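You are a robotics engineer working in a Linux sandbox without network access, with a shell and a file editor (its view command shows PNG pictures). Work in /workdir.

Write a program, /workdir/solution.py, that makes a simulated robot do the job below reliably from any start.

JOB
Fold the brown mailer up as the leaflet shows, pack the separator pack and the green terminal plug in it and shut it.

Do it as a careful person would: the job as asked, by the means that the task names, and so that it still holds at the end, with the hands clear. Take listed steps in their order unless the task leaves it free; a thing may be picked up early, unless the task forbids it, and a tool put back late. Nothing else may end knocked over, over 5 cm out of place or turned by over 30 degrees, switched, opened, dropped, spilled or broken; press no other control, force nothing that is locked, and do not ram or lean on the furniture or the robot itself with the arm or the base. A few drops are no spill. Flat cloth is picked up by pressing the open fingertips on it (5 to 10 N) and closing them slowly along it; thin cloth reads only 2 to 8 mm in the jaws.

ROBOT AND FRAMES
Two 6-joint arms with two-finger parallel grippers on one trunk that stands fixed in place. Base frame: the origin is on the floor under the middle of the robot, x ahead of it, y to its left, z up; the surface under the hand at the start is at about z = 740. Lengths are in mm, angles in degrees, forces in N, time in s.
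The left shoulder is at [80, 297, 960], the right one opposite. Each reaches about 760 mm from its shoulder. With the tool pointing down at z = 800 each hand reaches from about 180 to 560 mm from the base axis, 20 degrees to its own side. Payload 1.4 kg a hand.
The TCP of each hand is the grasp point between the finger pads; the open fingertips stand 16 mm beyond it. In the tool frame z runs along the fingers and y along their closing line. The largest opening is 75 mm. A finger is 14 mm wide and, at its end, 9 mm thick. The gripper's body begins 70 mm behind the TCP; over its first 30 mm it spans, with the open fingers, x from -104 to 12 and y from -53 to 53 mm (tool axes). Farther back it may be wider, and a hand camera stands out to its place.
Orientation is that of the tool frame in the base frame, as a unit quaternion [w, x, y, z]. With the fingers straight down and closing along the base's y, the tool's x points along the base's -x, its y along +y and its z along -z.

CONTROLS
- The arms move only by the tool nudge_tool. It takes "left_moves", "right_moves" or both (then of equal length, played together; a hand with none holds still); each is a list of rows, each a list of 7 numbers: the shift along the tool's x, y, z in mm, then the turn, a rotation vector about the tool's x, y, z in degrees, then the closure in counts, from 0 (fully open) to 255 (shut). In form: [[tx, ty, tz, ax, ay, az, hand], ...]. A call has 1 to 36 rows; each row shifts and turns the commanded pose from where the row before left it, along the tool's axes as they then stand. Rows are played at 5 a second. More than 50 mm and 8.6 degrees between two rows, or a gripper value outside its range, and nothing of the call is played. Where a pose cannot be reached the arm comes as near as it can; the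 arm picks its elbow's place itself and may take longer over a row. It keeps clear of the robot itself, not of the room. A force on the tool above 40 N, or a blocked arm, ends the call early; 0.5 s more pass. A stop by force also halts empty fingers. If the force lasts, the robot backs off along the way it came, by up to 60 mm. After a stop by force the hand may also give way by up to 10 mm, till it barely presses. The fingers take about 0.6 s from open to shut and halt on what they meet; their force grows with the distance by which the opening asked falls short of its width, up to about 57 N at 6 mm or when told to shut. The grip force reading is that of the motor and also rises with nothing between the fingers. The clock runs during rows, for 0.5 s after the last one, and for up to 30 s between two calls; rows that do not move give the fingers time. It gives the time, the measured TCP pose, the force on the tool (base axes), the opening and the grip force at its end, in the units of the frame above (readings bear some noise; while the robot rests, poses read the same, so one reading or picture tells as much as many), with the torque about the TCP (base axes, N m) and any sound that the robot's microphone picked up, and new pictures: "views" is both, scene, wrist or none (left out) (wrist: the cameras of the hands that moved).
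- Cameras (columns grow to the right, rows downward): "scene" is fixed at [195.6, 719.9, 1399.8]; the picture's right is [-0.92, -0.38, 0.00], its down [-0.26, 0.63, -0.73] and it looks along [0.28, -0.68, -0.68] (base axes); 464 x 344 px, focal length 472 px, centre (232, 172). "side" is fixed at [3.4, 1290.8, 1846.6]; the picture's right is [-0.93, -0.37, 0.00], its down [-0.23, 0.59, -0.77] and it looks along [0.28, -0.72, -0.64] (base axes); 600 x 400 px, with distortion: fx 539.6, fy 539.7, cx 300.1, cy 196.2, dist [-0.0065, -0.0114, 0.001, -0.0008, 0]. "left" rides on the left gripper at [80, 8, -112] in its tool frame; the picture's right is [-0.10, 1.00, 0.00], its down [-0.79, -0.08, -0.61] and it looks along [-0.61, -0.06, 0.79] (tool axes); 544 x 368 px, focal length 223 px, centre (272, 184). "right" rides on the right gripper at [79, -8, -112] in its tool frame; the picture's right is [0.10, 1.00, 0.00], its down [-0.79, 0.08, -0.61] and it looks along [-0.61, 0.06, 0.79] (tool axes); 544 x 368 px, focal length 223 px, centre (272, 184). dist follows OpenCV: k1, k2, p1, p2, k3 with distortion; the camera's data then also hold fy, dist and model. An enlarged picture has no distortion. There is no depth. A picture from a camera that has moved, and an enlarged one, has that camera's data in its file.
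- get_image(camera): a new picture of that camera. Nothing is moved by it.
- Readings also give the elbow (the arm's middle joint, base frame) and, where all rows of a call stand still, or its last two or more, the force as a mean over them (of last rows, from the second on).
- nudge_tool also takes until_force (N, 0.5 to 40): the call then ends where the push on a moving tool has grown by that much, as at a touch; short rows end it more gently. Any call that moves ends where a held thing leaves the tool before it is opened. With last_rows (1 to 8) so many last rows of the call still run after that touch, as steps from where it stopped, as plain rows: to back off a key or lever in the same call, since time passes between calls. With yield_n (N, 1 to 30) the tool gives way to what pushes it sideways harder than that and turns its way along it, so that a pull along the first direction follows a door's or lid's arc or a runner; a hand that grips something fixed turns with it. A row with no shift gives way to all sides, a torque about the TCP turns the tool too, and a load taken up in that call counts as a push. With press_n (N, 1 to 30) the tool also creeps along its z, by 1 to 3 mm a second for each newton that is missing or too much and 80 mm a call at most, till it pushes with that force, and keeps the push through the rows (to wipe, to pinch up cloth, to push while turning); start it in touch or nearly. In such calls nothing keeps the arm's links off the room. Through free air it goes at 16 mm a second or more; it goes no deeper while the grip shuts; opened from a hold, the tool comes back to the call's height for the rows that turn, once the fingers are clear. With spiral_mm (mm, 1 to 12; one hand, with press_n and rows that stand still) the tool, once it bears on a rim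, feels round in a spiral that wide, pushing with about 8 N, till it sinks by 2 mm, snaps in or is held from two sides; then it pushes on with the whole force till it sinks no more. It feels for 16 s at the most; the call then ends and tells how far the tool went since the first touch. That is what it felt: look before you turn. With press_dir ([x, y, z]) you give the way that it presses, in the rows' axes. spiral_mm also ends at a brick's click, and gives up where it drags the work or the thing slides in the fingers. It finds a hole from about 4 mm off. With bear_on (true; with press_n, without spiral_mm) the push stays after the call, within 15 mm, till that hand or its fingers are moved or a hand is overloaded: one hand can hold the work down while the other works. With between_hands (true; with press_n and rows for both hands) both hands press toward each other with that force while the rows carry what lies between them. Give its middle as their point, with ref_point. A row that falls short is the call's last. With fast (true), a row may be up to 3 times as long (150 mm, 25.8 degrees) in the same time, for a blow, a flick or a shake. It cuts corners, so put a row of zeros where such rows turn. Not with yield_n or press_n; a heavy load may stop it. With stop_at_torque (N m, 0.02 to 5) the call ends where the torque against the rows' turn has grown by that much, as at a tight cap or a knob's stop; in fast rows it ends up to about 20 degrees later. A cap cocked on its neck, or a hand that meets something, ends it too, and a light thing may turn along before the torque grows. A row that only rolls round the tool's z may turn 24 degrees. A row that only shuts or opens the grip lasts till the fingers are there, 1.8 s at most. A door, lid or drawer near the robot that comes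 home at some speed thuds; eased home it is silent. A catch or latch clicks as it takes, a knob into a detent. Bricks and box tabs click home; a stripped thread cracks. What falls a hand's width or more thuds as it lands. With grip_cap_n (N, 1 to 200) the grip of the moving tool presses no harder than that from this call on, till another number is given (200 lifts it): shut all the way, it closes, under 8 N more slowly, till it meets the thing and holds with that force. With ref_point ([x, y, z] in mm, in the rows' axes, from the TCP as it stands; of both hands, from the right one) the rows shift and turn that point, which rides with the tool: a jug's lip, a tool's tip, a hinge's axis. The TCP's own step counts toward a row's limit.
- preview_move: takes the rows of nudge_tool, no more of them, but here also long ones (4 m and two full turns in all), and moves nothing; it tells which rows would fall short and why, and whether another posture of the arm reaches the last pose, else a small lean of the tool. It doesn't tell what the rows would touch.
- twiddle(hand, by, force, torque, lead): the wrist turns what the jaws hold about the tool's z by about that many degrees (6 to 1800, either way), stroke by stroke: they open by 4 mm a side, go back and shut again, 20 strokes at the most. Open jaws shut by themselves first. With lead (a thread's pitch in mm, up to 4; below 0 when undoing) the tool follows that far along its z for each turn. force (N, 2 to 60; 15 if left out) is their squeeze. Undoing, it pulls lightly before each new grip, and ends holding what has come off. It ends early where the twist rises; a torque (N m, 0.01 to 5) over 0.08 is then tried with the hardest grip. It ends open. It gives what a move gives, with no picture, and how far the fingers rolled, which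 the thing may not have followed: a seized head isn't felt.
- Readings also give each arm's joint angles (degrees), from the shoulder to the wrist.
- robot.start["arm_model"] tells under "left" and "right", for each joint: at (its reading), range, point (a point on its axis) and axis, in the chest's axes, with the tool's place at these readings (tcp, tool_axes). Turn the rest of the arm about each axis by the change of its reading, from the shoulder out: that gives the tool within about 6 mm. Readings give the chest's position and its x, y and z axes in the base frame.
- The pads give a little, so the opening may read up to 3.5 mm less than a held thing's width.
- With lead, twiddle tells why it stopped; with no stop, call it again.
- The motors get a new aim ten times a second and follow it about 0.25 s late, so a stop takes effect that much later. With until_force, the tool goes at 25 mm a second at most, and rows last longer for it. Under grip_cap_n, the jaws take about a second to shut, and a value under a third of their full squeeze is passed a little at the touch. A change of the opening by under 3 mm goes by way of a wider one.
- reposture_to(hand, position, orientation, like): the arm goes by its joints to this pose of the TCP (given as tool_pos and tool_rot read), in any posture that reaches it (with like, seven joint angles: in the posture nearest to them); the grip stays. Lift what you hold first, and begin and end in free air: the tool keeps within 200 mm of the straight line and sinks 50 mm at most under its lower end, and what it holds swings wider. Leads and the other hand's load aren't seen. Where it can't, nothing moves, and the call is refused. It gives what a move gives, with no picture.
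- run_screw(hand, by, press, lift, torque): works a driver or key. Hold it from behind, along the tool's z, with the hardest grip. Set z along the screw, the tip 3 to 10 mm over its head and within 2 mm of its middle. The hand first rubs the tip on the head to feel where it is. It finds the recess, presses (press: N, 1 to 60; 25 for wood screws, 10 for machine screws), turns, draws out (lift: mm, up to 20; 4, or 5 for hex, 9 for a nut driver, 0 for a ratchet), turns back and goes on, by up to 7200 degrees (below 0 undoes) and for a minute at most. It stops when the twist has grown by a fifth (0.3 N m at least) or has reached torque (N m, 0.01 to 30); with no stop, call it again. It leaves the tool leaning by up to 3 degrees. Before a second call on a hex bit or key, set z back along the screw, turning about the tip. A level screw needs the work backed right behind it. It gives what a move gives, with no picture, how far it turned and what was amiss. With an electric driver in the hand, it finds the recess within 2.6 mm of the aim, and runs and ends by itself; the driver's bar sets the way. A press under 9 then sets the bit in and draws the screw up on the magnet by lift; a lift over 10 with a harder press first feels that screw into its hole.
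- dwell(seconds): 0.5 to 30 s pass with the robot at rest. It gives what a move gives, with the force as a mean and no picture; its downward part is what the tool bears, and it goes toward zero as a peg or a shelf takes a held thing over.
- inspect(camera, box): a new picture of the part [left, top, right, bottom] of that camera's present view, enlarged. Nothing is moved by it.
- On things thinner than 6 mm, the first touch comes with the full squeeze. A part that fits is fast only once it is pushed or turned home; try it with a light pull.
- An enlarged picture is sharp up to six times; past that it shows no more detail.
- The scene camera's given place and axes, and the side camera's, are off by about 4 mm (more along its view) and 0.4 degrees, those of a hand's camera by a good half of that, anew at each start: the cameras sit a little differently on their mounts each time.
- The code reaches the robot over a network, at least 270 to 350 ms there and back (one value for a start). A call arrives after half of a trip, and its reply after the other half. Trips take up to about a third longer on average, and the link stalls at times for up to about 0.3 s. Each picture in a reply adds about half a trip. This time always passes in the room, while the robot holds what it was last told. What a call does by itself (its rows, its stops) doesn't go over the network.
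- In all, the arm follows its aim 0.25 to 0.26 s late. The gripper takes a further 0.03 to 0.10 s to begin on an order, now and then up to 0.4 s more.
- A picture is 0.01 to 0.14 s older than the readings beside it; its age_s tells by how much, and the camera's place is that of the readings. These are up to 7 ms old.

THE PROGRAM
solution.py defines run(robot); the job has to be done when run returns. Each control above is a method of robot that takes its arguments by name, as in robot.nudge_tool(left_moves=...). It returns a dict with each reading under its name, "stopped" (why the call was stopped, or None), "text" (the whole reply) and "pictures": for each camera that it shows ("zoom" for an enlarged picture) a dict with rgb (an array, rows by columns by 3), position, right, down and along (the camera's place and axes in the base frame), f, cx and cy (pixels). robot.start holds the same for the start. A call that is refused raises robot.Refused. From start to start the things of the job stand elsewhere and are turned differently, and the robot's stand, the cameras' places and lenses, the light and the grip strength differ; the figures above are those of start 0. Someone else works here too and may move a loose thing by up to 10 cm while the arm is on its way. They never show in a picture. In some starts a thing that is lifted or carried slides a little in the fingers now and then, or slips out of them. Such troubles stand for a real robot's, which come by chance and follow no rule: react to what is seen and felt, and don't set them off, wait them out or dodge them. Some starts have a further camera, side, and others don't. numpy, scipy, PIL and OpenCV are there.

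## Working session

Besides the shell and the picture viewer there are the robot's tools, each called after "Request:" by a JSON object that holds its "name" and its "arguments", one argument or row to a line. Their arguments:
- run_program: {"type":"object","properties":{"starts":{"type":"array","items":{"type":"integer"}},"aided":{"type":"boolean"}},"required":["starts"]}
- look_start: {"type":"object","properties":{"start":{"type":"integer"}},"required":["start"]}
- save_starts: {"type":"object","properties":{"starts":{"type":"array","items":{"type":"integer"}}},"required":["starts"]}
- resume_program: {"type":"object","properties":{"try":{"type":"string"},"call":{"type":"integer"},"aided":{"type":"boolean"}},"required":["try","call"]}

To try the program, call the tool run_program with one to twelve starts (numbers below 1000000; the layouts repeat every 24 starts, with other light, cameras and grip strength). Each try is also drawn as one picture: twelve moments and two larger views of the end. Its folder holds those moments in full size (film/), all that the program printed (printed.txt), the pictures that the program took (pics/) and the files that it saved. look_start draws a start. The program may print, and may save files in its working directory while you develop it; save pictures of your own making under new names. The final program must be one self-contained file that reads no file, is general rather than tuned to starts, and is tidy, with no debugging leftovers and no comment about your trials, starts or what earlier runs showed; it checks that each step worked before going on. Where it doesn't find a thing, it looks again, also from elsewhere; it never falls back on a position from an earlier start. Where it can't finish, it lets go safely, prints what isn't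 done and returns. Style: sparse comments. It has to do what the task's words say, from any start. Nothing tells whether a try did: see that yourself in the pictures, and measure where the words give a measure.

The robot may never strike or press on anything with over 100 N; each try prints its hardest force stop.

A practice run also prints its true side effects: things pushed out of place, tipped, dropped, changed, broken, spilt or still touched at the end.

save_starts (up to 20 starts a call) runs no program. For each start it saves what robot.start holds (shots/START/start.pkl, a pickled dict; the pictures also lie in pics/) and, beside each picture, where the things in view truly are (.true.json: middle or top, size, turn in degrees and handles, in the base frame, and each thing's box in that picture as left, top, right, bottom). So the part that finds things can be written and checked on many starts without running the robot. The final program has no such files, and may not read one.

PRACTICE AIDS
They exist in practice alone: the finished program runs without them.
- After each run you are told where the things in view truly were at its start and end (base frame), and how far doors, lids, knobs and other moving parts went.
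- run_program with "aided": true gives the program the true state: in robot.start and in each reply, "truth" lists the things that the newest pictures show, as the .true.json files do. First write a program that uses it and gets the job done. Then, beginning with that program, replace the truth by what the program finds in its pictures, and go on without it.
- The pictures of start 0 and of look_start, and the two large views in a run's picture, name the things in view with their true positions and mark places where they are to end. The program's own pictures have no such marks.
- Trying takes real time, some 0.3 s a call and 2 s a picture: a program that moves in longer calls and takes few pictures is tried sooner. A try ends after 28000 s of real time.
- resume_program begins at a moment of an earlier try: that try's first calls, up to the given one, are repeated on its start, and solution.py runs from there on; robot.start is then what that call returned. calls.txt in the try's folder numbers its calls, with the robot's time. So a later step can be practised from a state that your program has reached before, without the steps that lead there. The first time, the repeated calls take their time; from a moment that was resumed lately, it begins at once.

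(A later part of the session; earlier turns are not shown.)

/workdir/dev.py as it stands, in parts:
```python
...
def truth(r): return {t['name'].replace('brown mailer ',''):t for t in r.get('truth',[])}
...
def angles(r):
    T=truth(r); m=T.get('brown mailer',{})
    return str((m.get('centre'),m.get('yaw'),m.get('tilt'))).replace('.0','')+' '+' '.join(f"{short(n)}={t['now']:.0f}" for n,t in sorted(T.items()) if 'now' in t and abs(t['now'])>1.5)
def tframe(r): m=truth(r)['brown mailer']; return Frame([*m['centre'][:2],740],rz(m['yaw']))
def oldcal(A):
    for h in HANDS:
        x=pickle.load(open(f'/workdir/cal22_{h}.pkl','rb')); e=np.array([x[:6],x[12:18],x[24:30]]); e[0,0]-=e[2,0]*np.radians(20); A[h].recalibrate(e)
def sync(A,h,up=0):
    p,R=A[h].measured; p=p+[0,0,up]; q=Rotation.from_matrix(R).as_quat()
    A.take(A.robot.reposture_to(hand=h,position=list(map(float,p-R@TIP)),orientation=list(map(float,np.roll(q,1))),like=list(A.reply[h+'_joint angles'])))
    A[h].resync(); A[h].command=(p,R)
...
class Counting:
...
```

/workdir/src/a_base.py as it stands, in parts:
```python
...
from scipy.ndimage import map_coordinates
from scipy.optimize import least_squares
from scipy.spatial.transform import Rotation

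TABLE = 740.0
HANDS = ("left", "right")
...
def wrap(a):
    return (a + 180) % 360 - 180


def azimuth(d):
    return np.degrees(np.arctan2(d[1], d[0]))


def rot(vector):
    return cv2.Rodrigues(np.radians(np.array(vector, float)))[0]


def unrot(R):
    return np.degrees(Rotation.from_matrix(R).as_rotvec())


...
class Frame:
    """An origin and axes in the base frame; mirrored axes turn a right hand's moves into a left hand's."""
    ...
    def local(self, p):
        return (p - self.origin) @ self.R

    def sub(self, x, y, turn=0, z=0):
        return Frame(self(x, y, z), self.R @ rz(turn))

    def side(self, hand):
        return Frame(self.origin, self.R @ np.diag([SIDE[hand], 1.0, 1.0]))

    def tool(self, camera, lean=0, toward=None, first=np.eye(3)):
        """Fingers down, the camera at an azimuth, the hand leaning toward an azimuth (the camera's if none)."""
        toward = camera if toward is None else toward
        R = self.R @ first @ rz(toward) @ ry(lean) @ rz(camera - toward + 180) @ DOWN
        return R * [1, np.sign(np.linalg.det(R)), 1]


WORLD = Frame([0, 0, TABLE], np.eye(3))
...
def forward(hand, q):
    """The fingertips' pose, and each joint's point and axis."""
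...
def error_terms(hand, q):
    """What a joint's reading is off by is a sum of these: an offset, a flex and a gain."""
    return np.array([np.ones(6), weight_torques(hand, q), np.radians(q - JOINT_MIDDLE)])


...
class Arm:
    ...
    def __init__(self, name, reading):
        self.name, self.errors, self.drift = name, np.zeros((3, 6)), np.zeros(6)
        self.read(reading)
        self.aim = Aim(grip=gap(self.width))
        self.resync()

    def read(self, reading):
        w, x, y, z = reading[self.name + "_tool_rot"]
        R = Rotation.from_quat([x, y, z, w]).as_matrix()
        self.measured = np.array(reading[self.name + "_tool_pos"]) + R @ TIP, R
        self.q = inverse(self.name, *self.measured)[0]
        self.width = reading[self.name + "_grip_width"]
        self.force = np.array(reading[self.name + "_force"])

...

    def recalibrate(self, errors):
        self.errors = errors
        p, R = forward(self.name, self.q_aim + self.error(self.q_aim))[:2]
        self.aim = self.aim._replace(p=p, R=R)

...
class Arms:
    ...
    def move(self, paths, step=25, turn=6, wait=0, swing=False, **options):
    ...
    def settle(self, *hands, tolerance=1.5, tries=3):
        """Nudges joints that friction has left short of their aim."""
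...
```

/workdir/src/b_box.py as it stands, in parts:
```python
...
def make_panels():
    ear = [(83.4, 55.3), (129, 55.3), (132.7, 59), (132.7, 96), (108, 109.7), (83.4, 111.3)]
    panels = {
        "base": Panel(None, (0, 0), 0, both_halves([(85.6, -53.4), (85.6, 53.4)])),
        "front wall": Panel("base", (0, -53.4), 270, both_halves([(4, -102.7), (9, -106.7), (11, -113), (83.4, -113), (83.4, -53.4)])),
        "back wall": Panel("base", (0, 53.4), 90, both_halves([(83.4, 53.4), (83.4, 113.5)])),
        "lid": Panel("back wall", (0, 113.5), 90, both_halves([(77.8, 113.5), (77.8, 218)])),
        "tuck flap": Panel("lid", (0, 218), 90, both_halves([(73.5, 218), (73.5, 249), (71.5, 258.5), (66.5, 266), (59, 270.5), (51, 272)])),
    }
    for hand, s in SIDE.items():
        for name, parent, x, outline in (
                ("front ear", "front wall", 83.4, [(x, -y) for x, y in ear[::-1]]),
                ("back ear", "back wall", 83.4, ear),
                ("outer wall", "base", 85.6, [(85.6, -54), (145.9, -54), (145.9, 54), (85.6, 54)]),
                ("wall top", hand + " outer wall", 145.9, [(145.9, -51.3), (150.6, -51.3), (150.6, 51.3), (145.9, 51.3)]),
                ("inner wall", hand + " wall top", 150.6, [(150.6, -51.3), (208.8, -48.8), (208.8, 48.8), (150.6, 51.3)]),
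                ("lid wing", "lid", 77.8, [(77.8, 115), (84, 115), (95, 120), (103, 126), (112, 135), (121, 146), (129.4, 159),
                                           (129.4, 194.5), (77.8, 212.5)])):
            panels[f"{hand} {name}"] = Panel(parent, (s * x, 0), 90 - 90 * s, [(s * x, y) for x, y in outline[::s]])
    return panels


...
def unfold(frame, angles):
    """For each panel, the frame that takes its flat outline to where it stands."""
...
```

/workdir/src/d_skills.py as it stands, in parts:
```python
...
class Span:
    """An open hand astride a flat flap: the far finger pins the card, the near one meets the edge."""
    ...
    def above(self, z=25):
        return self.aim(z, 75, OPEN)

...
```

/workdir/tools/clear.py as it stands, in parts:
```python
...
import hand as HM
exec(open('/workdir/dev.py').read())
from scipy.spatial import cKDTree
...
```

View /workdir/view/b.png

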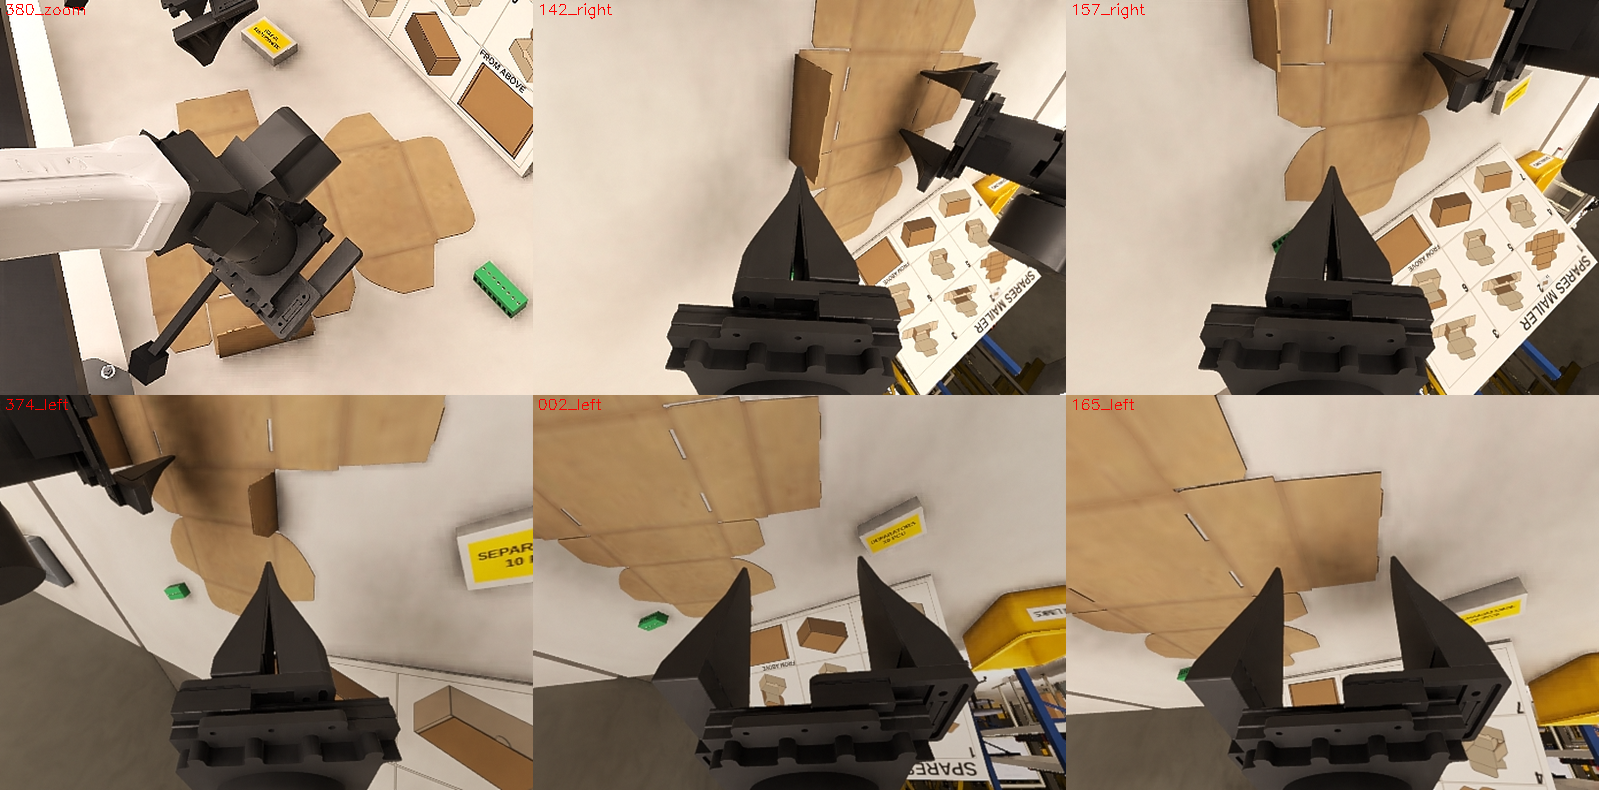

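View /workdir/view/a.png

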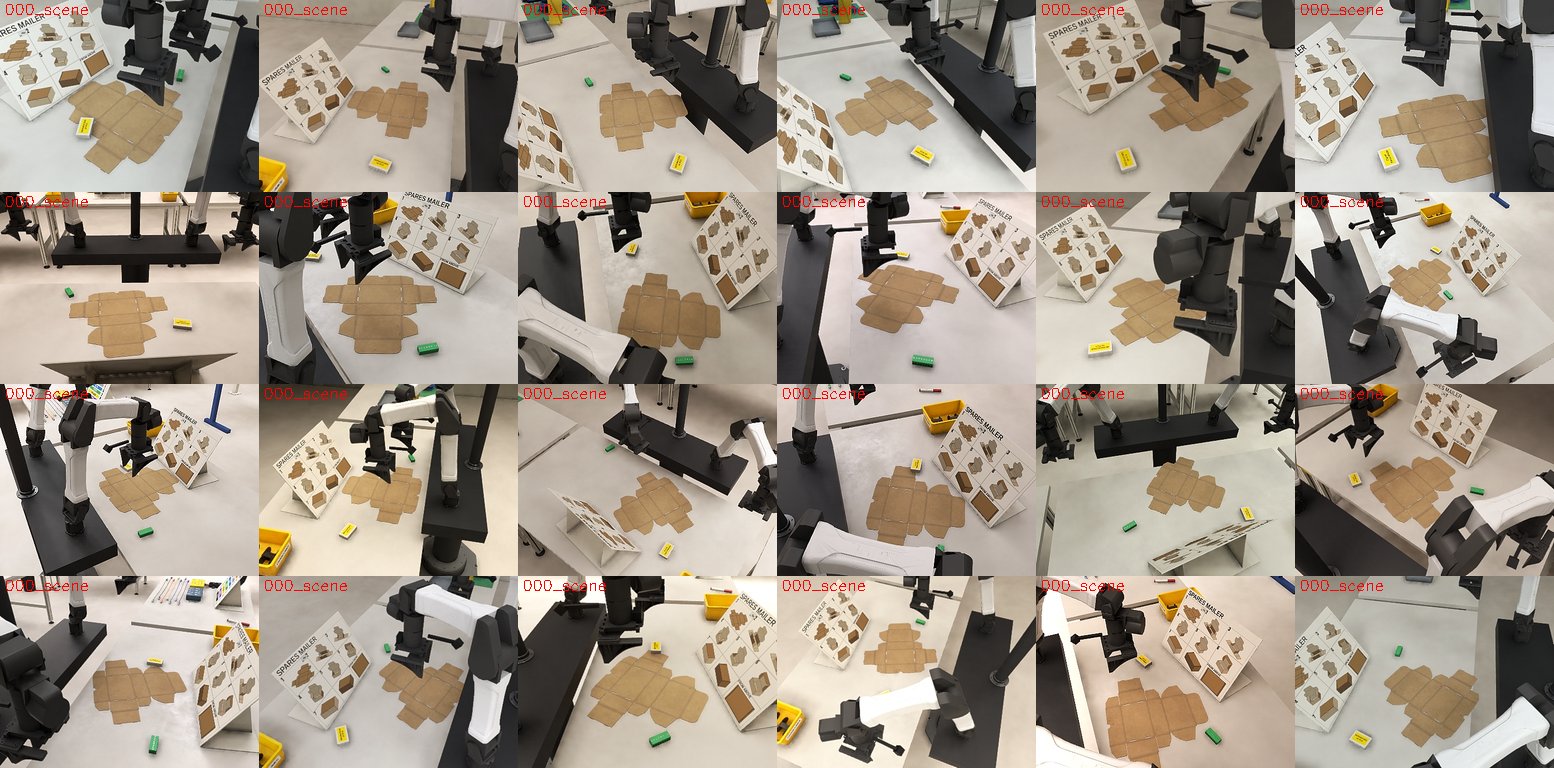

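```bash
cd /workdir && cat > src/c_vision.py <<'EOF'

# ---------------------------------------------------------------- seeing

class View:
    """A picture, the pose of its camera, and its colours measured against the table's."""

    def __init__(self, picture, arm=None):
        self.f, self.centre = picture["f"], np.array([picture["cx"], picture["cy"]]) - 0.5
        self.camera = Frame(picture["position"], np.array([picture[k] for k in ("right", "down", "along")]).T)
        self.size = np.array(picture["rgb"].shape[1::-1])
        r, g, b = np.log(cv2.GaussianBlur(picture["rgb"].astype(np.float32), (0, 0), 0.7) + 10).transpose(2, 0, 1)
        light, warm, green = (r + g + b) / 3, r - b, g - (r + b) / 2
        bright = light > np.percentile(light, 70)
        table = bright & (warm <= np.percentile(warm[bright], 40))
        self.light, self.warm, self.green = (c - np.median(c[table]) for c in (light, warm, green))
        self.card = (self.warm > 0.27) & (self.green < 0.12 + 0.15 * self.warm)
        self.bare = (np.abs(self.warm) < 0.2) & (self.light > -0.7)
        if arm:
            p, R = arm.measured
            self.hand, self.q, self.mount = arm.name, arm.q, Frame((self.camera.origin - p) @ R, R.T @ self.camera.R)
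            self.camera = self.placed(arm.errors, arm.camera_error)

    def placed(self, errors, camera_error):
        p, R = forward(self.hand, self.q + (errors * error_terms(self.hand, self.q)).sum(0))[:2]
        return Frame(p + R @ (self.mount.origin + camera_error[:3]), R @ rot(camera_error[3:]) @ self.mount.R)

    def project(self, points, camera=None):
        d = (camera or self.camera).local(points)
        return d[..., :2] / np.maximum(d[..., 2:], 1) * self.f + self.centre

    def rays(self, pixels):
        return np.c_[(pixels - self.centre) / self.f, np.ones(len(pixels))] @ self.camera.R.T

    def shows(self, pixels, border=2):
        return ((pixels >= border) & (pixels < self.size - 1 - border)).all(-1)

    def sample(self, image, pixels):
        return map_coordinates(image.astype(np.float32), [pixels[..., 1], pixels[..., 0]], order=1, mode="nearest")


def edge_samples():
    owner, points, tangents = [], [], []
    for i, panel in enumerate(PANELS.values()):
        corners = np.array([(x, y, 0) for x, y in panel.outline])
        for a, b in zip(corners, np.roll(corners, -1, 0)):
            length = np.linalg.norm(b - a)
            for t in np.linspace(0, 1, int(length / 4) + 2)[1:-1] if length > 7 else ():
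                p = a + (b - a) * t
                if abs(p[0]) < 208 or not 15 < abs(p[1]) < 41:
                    owner.append(i)
                    points.append(p)
                    tangents.append((b - a) / length)
    return np.array(owner), np.array(points), np.array(tangents)


def panel_masks():
    masks = np.zeros((len(PANELS), 600, 600), np.uint8)
    for mask, panel in zip(masks, PANELS.values()):
        cv2.fillPoly(mask, [np.round((np.array(panel.outline) + 300) * 16).astype(np.int32)], 1, shift=4)
    return masks.astype(bool)


EDGE_OWNER, EDGE_POINTS, EDGE_TANGENTS = edge_samples()
MASKS = panel_masks()


class Shape:
    """The mailer at a pose with its hinges at given angles."""

    def __init__(self, frame, angles):
        frames = unfold(frame, angles)
        self.origins, self.axes = (np.array([getattr(frames[n], k) for n in PANELS]) for k in ("origin", "R"))
        self.points = self.origins[EDGE_OWNER] + np.einsum("nij,nj->ni", self.axes[EDGE_OWNER], EDGE_POINTS)

    def hit(self, view, pixels):
        """The nearest panel at each pixel, or -1."""
        start = np.einsum("pi,pij->pj", view.camera.origin - self.origins, self.axes)[:, None]
        way = view.rays(pixels) @ self.axes
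        depth = -start[..., 2] / np.where(way[..., 2] == 0, 1e-9, way[..., 2])
        x, y = np.clip(start[..., :2] + way[..., :2] * depth[..., None] + 300.5, 0, 599).astype(int).transpose(2, 0, 1)
        depth = np.where(MASKS[np.arange(len(PANELS))[:, None], y, x] & (depth > 0), depth, np.inf)
        return np.where(np.isfinite(depth.min(0)), depth.argmin(0), -1)

    def edges(self, view):
        """The edge samples in sight: their numbers, pixels, outward normals and whether the table lies beyond."""
        pixels = view.project(self.points)
        along = view.project(self.points + np.einsum("nij,nj->ni", self.axes[EDGE_OWNER], EDGE_TANGENTS)) - pixels
        normals = along[:, ::-1] * [1, -1] / (np.linalg.norm(along, axis=1, keepdims=True) + 1e-9)
        ahead, behind = (self.hit(view, pixels + s * normals) for s in (2.5, -2.5))
        normals[ahead == EDGE_OWNER] *= -1
        beyond = np.where(ahead == EDGE_OWNER, behind, ahead)
        far = self.hit(view, pixels + 5 * normals)
        bent = np.abs((self.axes[beyond, :, 2] * self.axes[EDGE_OWNER, :, 2]).sum(1)) < 0.85
        outline = (beyond < 0) & (far < 0)
        seen = ((ahead == EDGE_OWNER) != (behind == EDGE_OWNER)) & view.shows(pixels) & (outline | (beyond >= 0) & bent)
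        return np.flatnonzero(seen), pixels[seen], normals[seen], outline[seen]


def find_edges(view, pixels, normals, outline, reach):
    """Looks along each normal for the edge; gives its offset in pixels and its strength."""
    s = np.arange(-reach - 2.5, reach + 2.6, 0.5)
    line = pixels[:, None] + normals[:, None] * s[:, None]
    light, warm = view.sample(view.light, line), view.sample(view.warm, line)
    rise, fade = light[:, 10:] - light[:, :-10], warm[:, :-10] - warm[:, 10:]
    on_table = (light[:, 10:] > -1) & (rise > 0) & (warm[:, :-10] > 0.27) & (warm[:, 10:] < 0.3)
    on_card = np.minimum(warm[:, :-10], warm[:, 10:]) > 0.27
    strength = np.where(outline[:, None], np.clip(fade, 0, 0.5) * on_table, np.abs(rise) * on_card)
    rows, best = np.arange(len(pixels)), np.argmax(strength * (1 - 0.3 * np.abs(s[5:-5]) / max(reach, 3)), 1)
    window = best[:, None] + np.arange(10)
    way = np.where(outline, 1, np.sign(rise[rows, best]))[:, None]
    weight = np.maximum(np.diff(light)[rows[:, None], window] * way, 0) ** 2 + 1e-9
    return (weight * (s[window] + 0.25)).sum(1) / weight.sum(1), strength[rows, best]


def match(view, shape, reach):
    numbers, pixels, normals, outline = shape.edges(view)
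    offset, strength = find_edges(view, pixels, normals, outline, reach)
    found = strength > np.where(outline, 0.2, 0.12)
    return numbers[found], (pixels + normals * offset[:, None])[found], normals[found]


def misfit(view, shape, matched, camera=None):
    numbers, pixels, normals = matched
    return ((view.project(shape.points[numbers], camera) - pixels) * normals).sum(1)


def find_blank(views):
    """The flat blank's frame, from a plan of the table that all views add to."""
    cell = 4
    x, y = np.meshgrid(np.arange(-100, 900, cell), np.arange(-560, 560, cell))
    grid = np.dstack([x, y, np.full(x.shape, TABLE)])
    plan, seen = np.zeros(x.shape, np.float32), np.ones(x.shape, np.float32)
    for view in views:
        pixels = view.project(grid)
        vote = view.sample(view.card.astype(np.float32) - view.bare, pixels) * view.shows(pixels)
        plan, seen = plan + vote, seen + np.abs(vote)
    blank = MASKS.any(0).astype(np.uint8)
    stencil = cv2.resize(2 * blank.astype(np.float32) - cv2.dilate(blank, np.ones((45, 45))), None, fx=1 / cell, fy=1 / cell, interpolation=cv2.INTER_AREA)
    middle, best = 300 / cell - 0.5, (-np.inf,)
    for turn in range(-180, 180, 4):
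        turned = cv2.warpAffine(stencil, cv2.getRotationMatrix2D((middle, middle), -turn, 1), stencil.shape)
        _, score, _, (i, j) = cv2.minMaxLoc(cv2.matchTemplate(plan / seen, turned, cv2.TM_CCORR))
        best = max(best, (score / np.abs(stencil).sum(), x[0, i] + middle * cell, y[j, 0] + middle * cell, turn))
    return WORLD.sub(*best[1:]), best[0]


def moved(frame, x):
    return Frame(frame.origin + x[:3], rot(x[3:6]) @ frame.R)


def resect(view, shape):
    """Where the camera must be to see the shape as it does, and how firmly each direction is known."""
    start, x = view.camera, np.zeros(6)
    for reach in (30, 20, 12, 6, 4, 3):
        matched = match(view, shape, reach)
        fit = least_squares(lambda x: np.r_[misfit(view, shape, matched, moved(start, x)), x * 0.03], x, loss="cauchy", f_scale=reach / 6)
        x = fit.x
        view.camera = moved(start, x)
    found, view.camera = view.camera, start
    if (np.abs(fit.fun[:-6]) < 1).sum() < max(45, 0.7 * len(matched[0])):
        return None
    return found, np.linalg.inv(fit.jac.T @ fit.jac) * 0.6


def calibrate(arms, views, blank):
    """Fits the joints' errors, the cameras' mounts and the blank's pose to views of the flat blank."""
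    spread = np.r_[[3.0] * 6, [1.0] * 6, [2.0] * 6, [2.0] * 3, [0.25] * 3]
    sights = []
    for view in views:
        found = resect(view, Shape(blank, {}))
        if found:
            floor = np.diag([0.7, 0.7, 0.7, 0.2, 0.2, 0.2]) ** 2
            sights.append((view, found[0], np.linalg.cholesky(np.linalg.inv(found[1] + floor)).T))

    def unpack(x):
        parts = {h: (p[:18].reshape(3, 6), p[18:]) for h, p in zip(HANDS, x[3:].reshape(2, -1) * spread)}
        return blank.sub(*x[:3]), parts

    def residuals(x):
        frame, parts = unpack(x)
        out = [x[:3] / 30, x[3:]]
        for view, seen, weight in sights:
            camera = view.placed(*parts[view.hand])
            out.append(weight @ np.r_[blank(*frame.local(camera.origin)) - seen.origin, unrot(blank.R @ frame.R.T @ camera.R @ seen.R.T)])
        return np.concatenate(out)

    fit = least_squares(residuals, np.zeros(3 + 2 * len(spread)), loss="soft_l1", f_scale=2.5, max_nfev=15)
    frame, parts = unpack(fit.x)
    for hand, (errors, camera_error) in parts.items():
        arms[hand].recalibrate(errors, camera_error)
    for view in views:
        view.camera = view.placed(*parts[view.hand])
    good = np.linalg.norm(fit.fun[len(fit.x):].reshape(-1, 6), axis=1) < 7
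    return frame, {h: sum(ok and s[0].hand == h for ok, s in zip(good, sights)) for h in HANDS}
EOF
python3 - <<'EOF'
import re
p='/workdir/src/a_base.py'; s=open(p).read()
s=s.replace("self.name, self.errors, self.drift = name, np.zeros((3, 6)), np.zeros(6)","self.name, self.drift = name, np.zeros(6)\n        self.errors, self.camera_error = np.zeros((3, 6)), np.zeros(6)")
s=s.replace("def recalibrate(self, errors):\n        self.errors = errors","def recalibrate(self, errors, camera_error):\n        self.errors, self.camera_error = errors, camera_error")
open(p,'w').write(s)
p='/workdir/dev.py'; s=open(p).read()
s=s.replace("A[h].recalibrate(e)","A[h].recalibrate(e,x[6:12])"); open(p,'w').write(s)
EOF
cat > /tmp/t.py <<'EOF'
exec(open('/workdir/dev.py').read())
import json,time
class R: pass
for i in range(24):
    st=pickle.load(open(f'/workdir/shots/{i}/start.pkl','rb')); r=R(); r.start=st; A=Arms(r)
    T=[t for c in ('scene','left','right') for t in json.load(open(f'/workdir/shots/{i}/pics/000_{c}.true.json'))['things'] if t['name']=='brown mailer'][0]
    t0=time.time(); V=[View(st['pictures']['scene'])]+[View(st['pictures'][h],A[h]) for h in HANDS]
    B,s=find_blank(V); print(i,T['centre'][:2],T['yaw'],(B.origin-T['centre'])[:2],round(wrap(azimuth(B.R[:,0])-T['yaw'])),f'{s:.2f} {time.time()-t0:.1f}',*[A[h].measured[0].round() for h in HANDS],*[round(azimuth(A[h].measured[1][:,0])) for h in HANDS])
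log=pickle.load(open('/workdir/runs/005_start22/log.pkl','rb')); r=R(); r.start=log[0][4]; A=Arms(r); V=[]
for i,(h,kind,P,Rr,r) in enumerate(log):
    if kind=='pic': A[h].read(log[i-1][4]); V.append(View(r['pictures'][h],A[h]))
B,s=find_blank(V); print(B.origin,azimuth(B.R[:,0]),s)
np.set_printoptions(precision=2)
for k in range(2):
    t0=time.time(); B,n=calibrate(A,V,B); print(B.origin,azimuth(B.R[:,0]),n,time.time()-t0)
for h in HANDS: print(A[h].errors,A[h].camera_error)
oldcal(A)
for h in HANDS: print(A[h].errors,A[h].camera_error)
EOF
python3 /tmp/t.py
```

```text
0 [403.0, 155.0] -104.0 [-9.  7.] 0 0.59 1.3 [299. 258. 986.] [269. -33. 933.] 180 -179
1 [434.0, -81.0] -86.0 [-16.  -1.] -2 0.56 1.2 [261.  79. 987.] [ 236. -490.  999.] 179 180
2 [412.0, -16.0] 70.0 [-2.  6.] -2 0.56 1.1 [306. 127. 981.] [ 263. -468.  969.] 179 179
3 [353.0, -88.0] -74.0 [ -3. -22.] 2 0.55 1.2 [268.  52. 965.] [ 231. -498. 1003.] 179 179
4 [442.0, -9.0] -110.0 [ 0. -5.] 2 0.51 1.1 [352. 176. 934.] [ 335. -511.  935.] 179 179
5 [318.0, -19.0] 23.0 [-4. -7.] 1 0.57 1.1 [309. 121. 986.] [ 307. -125.  935.] 179 -179
6 [440.0, -86.0] -84.0 [2. 4.] 0 0.56 1.1 [287. 426. 930.] [ 231. -497.  965.] -179 179
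7 [469.0, -5.0] 144.0 [-3. -9.] 0 0.56 1.2 [345. 191. 935.] [ 309. -123.  967.] 180 -179
8 [408.0, -68.0] -111.0 [10.  6.] -1 0.52 1.2 [316. 113. 968.] [ 248. -481.  986.] 180 179
9 [478.0, 61.0] 149.0 [4. 1.] -1 0.58 1.1 [344. 193. 934.] [317. -96. 935.] 180 -179
10 [431.0, 133.0] -126.0 [-1.  5.] -2 0.61 1.1 [ 219.  497. 1000.] [323. -78. 934.] -179 -179
11 [427.0, -28.0] -70.0 [-5. 10.] 2 0.52 1.1 [300. 145. 991.] [ 319. -529.  937.] 180 179
12 [404.0, -66.0] -88.0 [-6. -8.] 0 0.55 1.1 [365. 462. 935.] [ 325. -222.  972.] -179 -180
13 [311.0, 144.0] -92.0 [-5.  6.] 0 0.58 1.1 [306. 317. 964.] [270.  -3. 934.] 179 -179
14 [349.0, 155.0] -113.0 [5. 3.] 1 0.58 1.1 [265. 581. 936.] [265. -59. 934.] -179 -179
15 [376.0, 51.0] -115.0 [6. 7.] -1 0.56 1.1 [306. 547. 935.] [ 276. -446.  994.] -179 179
16 [391.0, -41.0] -38.0 [3. 3.] -2 0.54 1.1 [341. 503. 936.] [ 309. -545.  936.] -180 179
17 [427.0, 86.0] -104.0 [3. 0.] 0 0.59 1.1 [369. 253. 935.] [ 287. -428.  981.] 180 179
18 [347.0, 98.0] -65.0 [  7. -20.] 1 0.59 1.1 [ 223.  502. 1004.] [ 292. -418.  931.] -179 179
19 [278.0, -4.0] -104.0 [ 0. -6.] 0 0.59 1.2 [ 302.  141. 1002.] [ 274. -445.  961.] 180 179
20 [335.0, 25.0] -115.0 [-9. -3.] -1 0.60 1.1 [340. 204. 934.] [ 300. -142.  990.] 180 -180
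21 [473.0, -40.0] -157.0 [13. -6.] -3 0.60 1.1 [347. 496. 935.] [ 371. -220.  934.] -179 -180
22 [365.0, -53.0] -98.0 [-3. -1.] 2 0.61 1.1 [321.  85. 935.] [ 252. -476.  959.] 179 180
23 [370.0, 41.0] -117.0 [0. 5.] 1 0.59 1.2 [309. 540. 935.] [ 274. -450.  965.] -179 179
[370. -62. 740.] -96.00000000000001 0.6765979
[353.13 -57.49 740.  ] -98.8999032709554 {'left': 12, 'right': 12} 22.657766580581665
[353.11 -57.48 740.  ] -98.90226670928813 {'left': 12, 'right': 12} 26.030804872512817
[[ 0.72 -0.73  0.18  0.38 -0.92 -2.29]
 [ 0.    0.09  0.14  0.01 -0.03  0.18]
 [-0.22 -1.   -0.59 -0.65 -0.45 -0.09]] [ 0.84 -2.3   0.15 -0.    0.1   0.09]
[[-0.95  1.69  0.79  2.75  0.11  1.85]
 [ 0.   -0.21  0.11  0.45  0.   -0.01]
 [-0.57  0.53 -0.76 -0.13 -0.84  0.08]] [-1.37  1.36  1.04  0.19  0.12 -0.03]
[[-0.62  1.23 -1.11  0.85 -1.06 -2.78]
 [-0.   -0.01  0.13 -0.15 -0.03 -0.02]
 [-0.45 -0.2  -0.32 -0.57 -0.23  0.02]] [ 0.09 -2.27 -0.95 -0.02  0.08  0.1 ]
[[-0.83  1.92 -5.59  3.81 -0.1   0.76]
 [-0.    0.09  0.58  1.08  0.21 -0.22]
 [-2.19 -0.7   1.14  1.2  -0.6   0.19]] [-1.4   0.87  0.21  0.29  0.21 -0.02]
```

```bash
cd /workdir && python3 - <<'EOF'
p='/workdir/src/c_vision.py'; s=open(p).read()
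a=s.index('def resect'); 
s=s[:a]+'''def refine(residuals, x, scale, rounds=2):
    """Robust least squares from x, with x itself as the residuals of the prior; gives the covariance too."""
    for _ in range(rounds):
        r = residuals(x)
        J = np.array([residuals(x + d) - r for d in np.eye(len(x)) * 1e-3]).T * 1e3
        step = np.zeros(len(x))
        for _ in range(5):
            weighted = J.T / (1 + ((r + J @ step) / scale) ** 2)
            covariance = np.linalg.inv(weighted @ J + np.eye(len(x)))
            step = -covariance @ (weighted @ r + x)
        x = x + step
    return x, covariance


def resect(view, shape):
    """Where the camera must be to see the shape as it does, and how firmly each direction is known."""
    start, x, spread = view.camera, np.zeros(6), 30
    for reach in (30, 20, 12, 6, 4, 3):
        matched = match(view, shape, reach)
        x, covariance = refine(lambda x: misfit(view, shape, matched, moved(start, x * spread)), x, reach / 6)
        view.camera = moved(start, x * spread)
    close = np.abs(misfit(view, shape, matched)) < 1
    found, view.camera = view.camera, start
    return (found, covariance * spread ** 2 * 0.6) if close.sum() > max(45, 0.7 * len(close)) else None


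def calibrate(arms, views, blank):
    """Fits the joints' errors, the cameras' mounts and the blank's pose to views of the flat blank."""
    spread = np.r_[[3.0] * 6, [1.0] * 6, [2.0] * 6, [2.0] * 3, [0.25] * 3]
    floor, sights = np.diag([0.7, 0.7, 0.7, 0.2, 0.2, 0.2]) ** 2, []
    for view in views:
        found = resect(view, Shape(blank, {}))
        if found:
            sights.append((view, found[0], np.linalg.cholesky(np.linalg.inv(found[1] + floor)).T))

    def unpack(x):
        parts = {h: (p[:18].reshape(3, 6), p[18:]) for h, p in zip(HANDS, x[3:].reshape(2, -1) * spread)}
        return blank.sub(*x[:3] * 30), parts

    def residuals(x):
        frame, parts = unpack(x)
        out = np.zeros((len(sights), 6))
        for row, (view, seen, weight) in zip(out, sights):
            camera = view.placed(*parts[view.hand])
            row[:] = weight @ np.r_[blank(*frame.local(camera.origin)) - seen.origin, unrot(blank.R @ frame.R.T @ camera.R @ seen.R.T)]
        return out.ravel()

    x = np.zeros(3 + 2 * len(spread))
    for scale in (50, 10, 4):
        x = refine(residuals, x, scale, 1)[0]
    frame, parts = unpack(x)
    for hand, (errors, camera_error) in parts.items():
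        arms[hand].recalibrate(errors, camera_error)
    for view in views:
        view.camera = view.placed(*parts[view.hand])
    good = np.linalg.norm(residuals(x).reshape(-1, 6), axis=1) < 7
    return frame, {h: int(sum(ok and s[0].hand == h for ok, s in zip(good, sights))) for h in HANDS}
'''
open(p,'w').write(s)
p='/workdir/src/a_base.py'; s=open(p).read()
s=s.replace("from scipy.optimize import least_squares\n",""); open(p,'w').write(s)
EOF
cat > /tmp/t.py <<'EOF'
exec(open('/workdir/dev.py').read())
import json,time,cProfile,pstats
class R: pass
log=pickle.load(open('/workdir/runs/005_start22/log.pkl','rb')); r=R(); r.start=log[0][4]; A=Arms(r); V=[]
for i,(h,kind,P,Rr,r) in enumerate(log):
    if kind=='pic': A[h].read(log[i-1][4]); V.append(View(r['pictures'][h],A[h])); m=truth(r).get('brown mailer'); print(m and (m['centre'],m['yaw']),end=' ')
B,s=find_blank(V)
np.set_printoptions(precision=2)
t=time.time(); B,n=calibrate(A,V,B)
print(B.origin,azimuth(B.R[:,0]),n,time.time()-t)
for h in HANDS: print(A[h].errors,A[h].camera_error)
st=pickle.load(open('/workdir/shots/22/start.pkl','rb')); print({k:v for k,v in st.items() if 'chest' in k})
for i in range(0,24,3): st=pickle.load(open(f'/workdir/shots/{i}/start.pkl','rb')); print([l for l in st['text'].splitlines() if 'chest' in l])
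EOF
python3 /tmp/t.py | cut -c1-900
```

```text
([365.0, -53.0, 741.0], -98.0) ([365.0, -53.0, 741.0], -98.0) ([365.0, -53.0, 741.0], -98.0) ([365.0, -53.0, 741.0], -98.0) ([365.0, -53.0, 741.0], -98.0) ([365.0, -53.0, 741.0], -98.0) ([365.0, -53.0, 741.0], -98.0) ([365.0, -53.0, 741.0], -98.0) ([365.0, -53.0, 741.0], -98.0) ([365.0, -53.0, 741.0], -98.0) ([365.0, -53.0, 741.0], -98.0) ([365.0, -53.0, 741.0], -98.0) ([365.0, -53.0, 741.0], -98.0) ([365.0, -53.0, 741.0], -98.0) ([365.0, -53.0, 741.0], -98.0) ([365.0, -53.0, 741.0], -98.0) ([365.0, -53.0, 741.0], -98.0) ([365.0, -53.0, 741.0], -98.0) ([365.0, -53.0, 741.0], -98.0) ([365.0, -53.0, 741.0], -98.0) ([365.0, -53.0, 741.0], -98.0) ([365.0, -53.0, 741.0], -98.0) ([365.0, -53.0, 741.0], -98.0) ([365.0, -53.0, 741.0], -98.0) [353.09 -57.41 740.  ] -98.89307069979648 {'left': 12, 'right': 12} 3.4523138999938965
[[ 0.71 -0.71  0.23  0.36 -0.93 -2.27]
 [ 0.    0.09  0.13  0.02 -0.03  0.19]
 [-0.21 -0.98 -0.62 -0.67 -0.44 -0.09]] [ 0.82 -2.3   0.15 -0.01  0.11  0.1 ]
[[-0.94  1.71  0.8   2.75  0.11  1.86]
 [ 0.   -0.21  0.11  0.45 -0.01 -0.02]
 [-0.57  0.52 -0.77 -0.13 -0.85  0.08]] [-1.38  1.37  1.04  0.19  0.12 -0.03]
{'chest position': [0.0, 0.1, 960.1], 'chest axes': [[1.0, -0.0002, 0.0], [0.0002, 1.0, 0.0], [0.0, 0.0, 1.0]]}
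['chest position: [0.1, -0.1, 960.1]', 'chest axes: [[1.0, -0.0002, 0.0], [0.0002, 1.0, 0.0], [0.0, 0.0, 1.0]]']
['chest position: [-0.1, 0.2, 960.0]', 'chest axes: [[1.0, -0.0002, 0.0], [0.0002, 1.0, 0.0], [0.0, 0.0, 1.0]]']
['chest position: [0.0, -0.1, 960.0]', 'chest axes: [[1.0, -0.0002, 0.0], [0.0002, 1.0, 0.0], [0.0, 0.0, 1.0]]']
['chest position: [-0.0, -0.2, 960.0]', 'chest axes: [[1.0, 0.0, 0.0], [0.0, 1.0, 0.0], [0.0, 0.0, 1.0]]']
['chest position: [0.1, -0.3, 960.0]', 'chest axes: [[1.0, -0.0002, 0.0], [0.0002, 1.0, 0.0], [0.0, 0.0, 1.0]]']
['chest position: [-0.2, 0.1, 960.2]', 'chest axes: [[1.0, -0.0002, 0.0], [0.0002, 1.0, 0.0], [0.0, 0.0, 1.0]]']
['chest position: [0.1, 0.1, 960.0]', 'chest axes: [[1.0, -0.0002, 0.0], [0.0002, 1.0, 0.0], [0.0, 0.0, 1.0]]']
['chest position: [0.0, -0.1, 959.9]', 'chest axes: [[1.0, -0.0002, 0.0], [0.0002, 1.0, 0.0], [0.0, 0.0, 1.0]]']
```

```bash
cd /workdir && cat >> src/c_vision.py <<'EOF'


def track(views, frame, angles, free=(), reaches=(8, 5, 3), spread=8):
    """Refines the mailer's pose and the free hinges' angles; also gives the share of edges found where they belong."""
    x = np.zeros(3 + len(free))

    def state(x):
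        turned = {name: angles.get(name, 0) + 10 * a for name, a in zip(free, x[3:])}
        return frame.sub(*x[:3] * [spread, spread, spread / 2]), {**angles, **turned}

    for reach in reaches:
        matches = [match(view, Shape(*state(x)), reach) for view in views]

        def residuals(x):
            shape = Shape(*state(x))
            return np.concatenate([misfit(view, shape, m) for view, m in zip(views, matches)]) / 2

        x = refine(residuals, x, reach / 8)[0]
    close = np.abs(residuals(x)) < 0.7
    return *state(x), int(close.sum()), close.mean() if len(close) else 0


def evidence(views, shape, panels):
    """How well the pictures bear out the edges of these panels."""
    wanted, score = np.isin(EDGE_OWNER, [list(PANELS).index(name) for name in panels]), 0
    for view in views:
        numbers, pixels, normals, outline = shape.edges(view)
        keep = wanted[numbers] & (view.sample(view.warm, pixels - 3 * normals) + view.sample(view.light, pixels - 3 * normals) > -0.9)
        offset, strength = find_edges(view, pixels[keep], normals[keep], outline[keep], 1.5)
        score += (np.clip(strength / np.where(outline[keep], 0.3, 0.2), 0, 1) * (np.abs(offset) < 2) - 0.4).sum()
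    return score
EOF
cat > src/e_job.py <<'EOF'

# ---------------------------------------------------------------- the job

SURVEY = ((190, 0, 130, 270, 10, None), (140, 60, 80, 270, 30, None), (140, -10, 70, 270, 25, 0), (125, 20, 70, 240, 0, None),
          (130, 0, 70, 305, 0, None), (155, 30, 140, 0, 0, None), (130, -60, 80, 0, 25, None), (160, 90, 90, 40, 15, None),
          (200, 110, 120, 315, 30, None))


class Job:
    def __init__(self, robot):
        self.robot, self.arms = robot, Arms(robot)
        self.box, self.angles = None, {}

    def views(self, *hands):
        return [View(self.robot.get_image(camera=h)["pictures"][h], self.arms[h]) for h in hands]

    def survey(self):
        pictures = self.robot.start["pictures"]
        views = [View(pictures["scene"])] + [View(pictures[h], self.arms[h]) for h in HANDS]
        stand = WORLD.sub(350, np.clip(find_blank(views)[0].origin[1], -60, 80), -90)
        views = []
        for x, y, z, *attitude in SURVEY:
            self.arms.move({h: [Aim(stand.side(h)(x, y, z), stand.side(h).tool(*attitude), OPEN)] for h in HANDS},
                           step=35, turn=7, swing=True, wait=2)
            views += self.views(*HANDS)
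        self.box, seen = calibrate(self.arms, views, find_blank(views)[0])
        return seen
EOF
cat >> dev.py <<'EOF'
class Map:
    def __init__(s,B,r): s.T=tframe(r); s.B=B
    def __call__(s,r):
        F=tframe(r); return Frame(s.B(*s.T.local(F.origin)),s.B.R@s.T.R.T@F.R)
EOF
cat > solution.py <<'EOF'
exec(open('/workdir/dev.py').read())
def run(robot):
    robot=Counting(robot); J=Job(robot); A=J.arms
    n=J.survey(); M=Map(J.box,robot.start); print(n,J.box.origin-M.T.origin,wrap(azimuth(J.box.R[:,0])-azimuth(M.T.R[:,0])))
    for h in HANDS: print(A[h].errors.ravel(),A[h].camera_error)
    B=J.box; rng=np.random.default_rng(int(abs(A['left'].errors[0,0])*1e6)); log=[]
    A.move({h:[Aim(B.side(h)(170,0,60),B.side(h).tool(270,20))] for h in HANDS},swing=True,views='both')
    for i in range(56):
        h=HANDS[i%2]; lean,cap,press,share,speed=[rng.choice(k) for k in ((0,10,20,30),(3,5,8,16),(8,16,26),(.15,.4,.65),(2,5.5))]
        name=h+' inner wall'; a0=truth(A.reply)[name]['now']; B=M(A.reply)
        S=Span(A,h,B.side(h).sub(150.6,0),58.2,270,lean)
        A.go(h,S.above(4),step=15,wait=1,grip_cap_n=200,check=False); A.settle(h,tries=1)
        A.go(h,S.aim(1,75,OPEN,press,share),wait=1,check=False)
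        A.go(h,S.aim(1,72,SHUT,press,share),wait=5,grip_cap_n=float(cap),check=False); w=S.width=A[h].width; aims=[]
        for S.rocked in np.linspace(-1.5,9.5,int(11/speed)+1)[1:]: aims.append(S.aim(1,w,SHUT,press,.1))
        A.go(h,*aims,check=False); a=truth(A.reply)[name]['now']+truth(A.reply)[h+' wall top']['now']; w2=A[h].width
        A.go(h,S.aim(1,75,OPEN,5,.1),S.aim(1,75,OPEN,5,.1),S.aim(1,75,OPEN,5,.1),S.above(12),grip_cap_n=200,check=False)
        log.append((i%2,lean,cap,press,share,speed,a0,w,a,w2))
    pickle.dump(np.array(log),open('flick.pkl','wb')); print(angles(A.reply))
EOF
```

```text
(no output)
```

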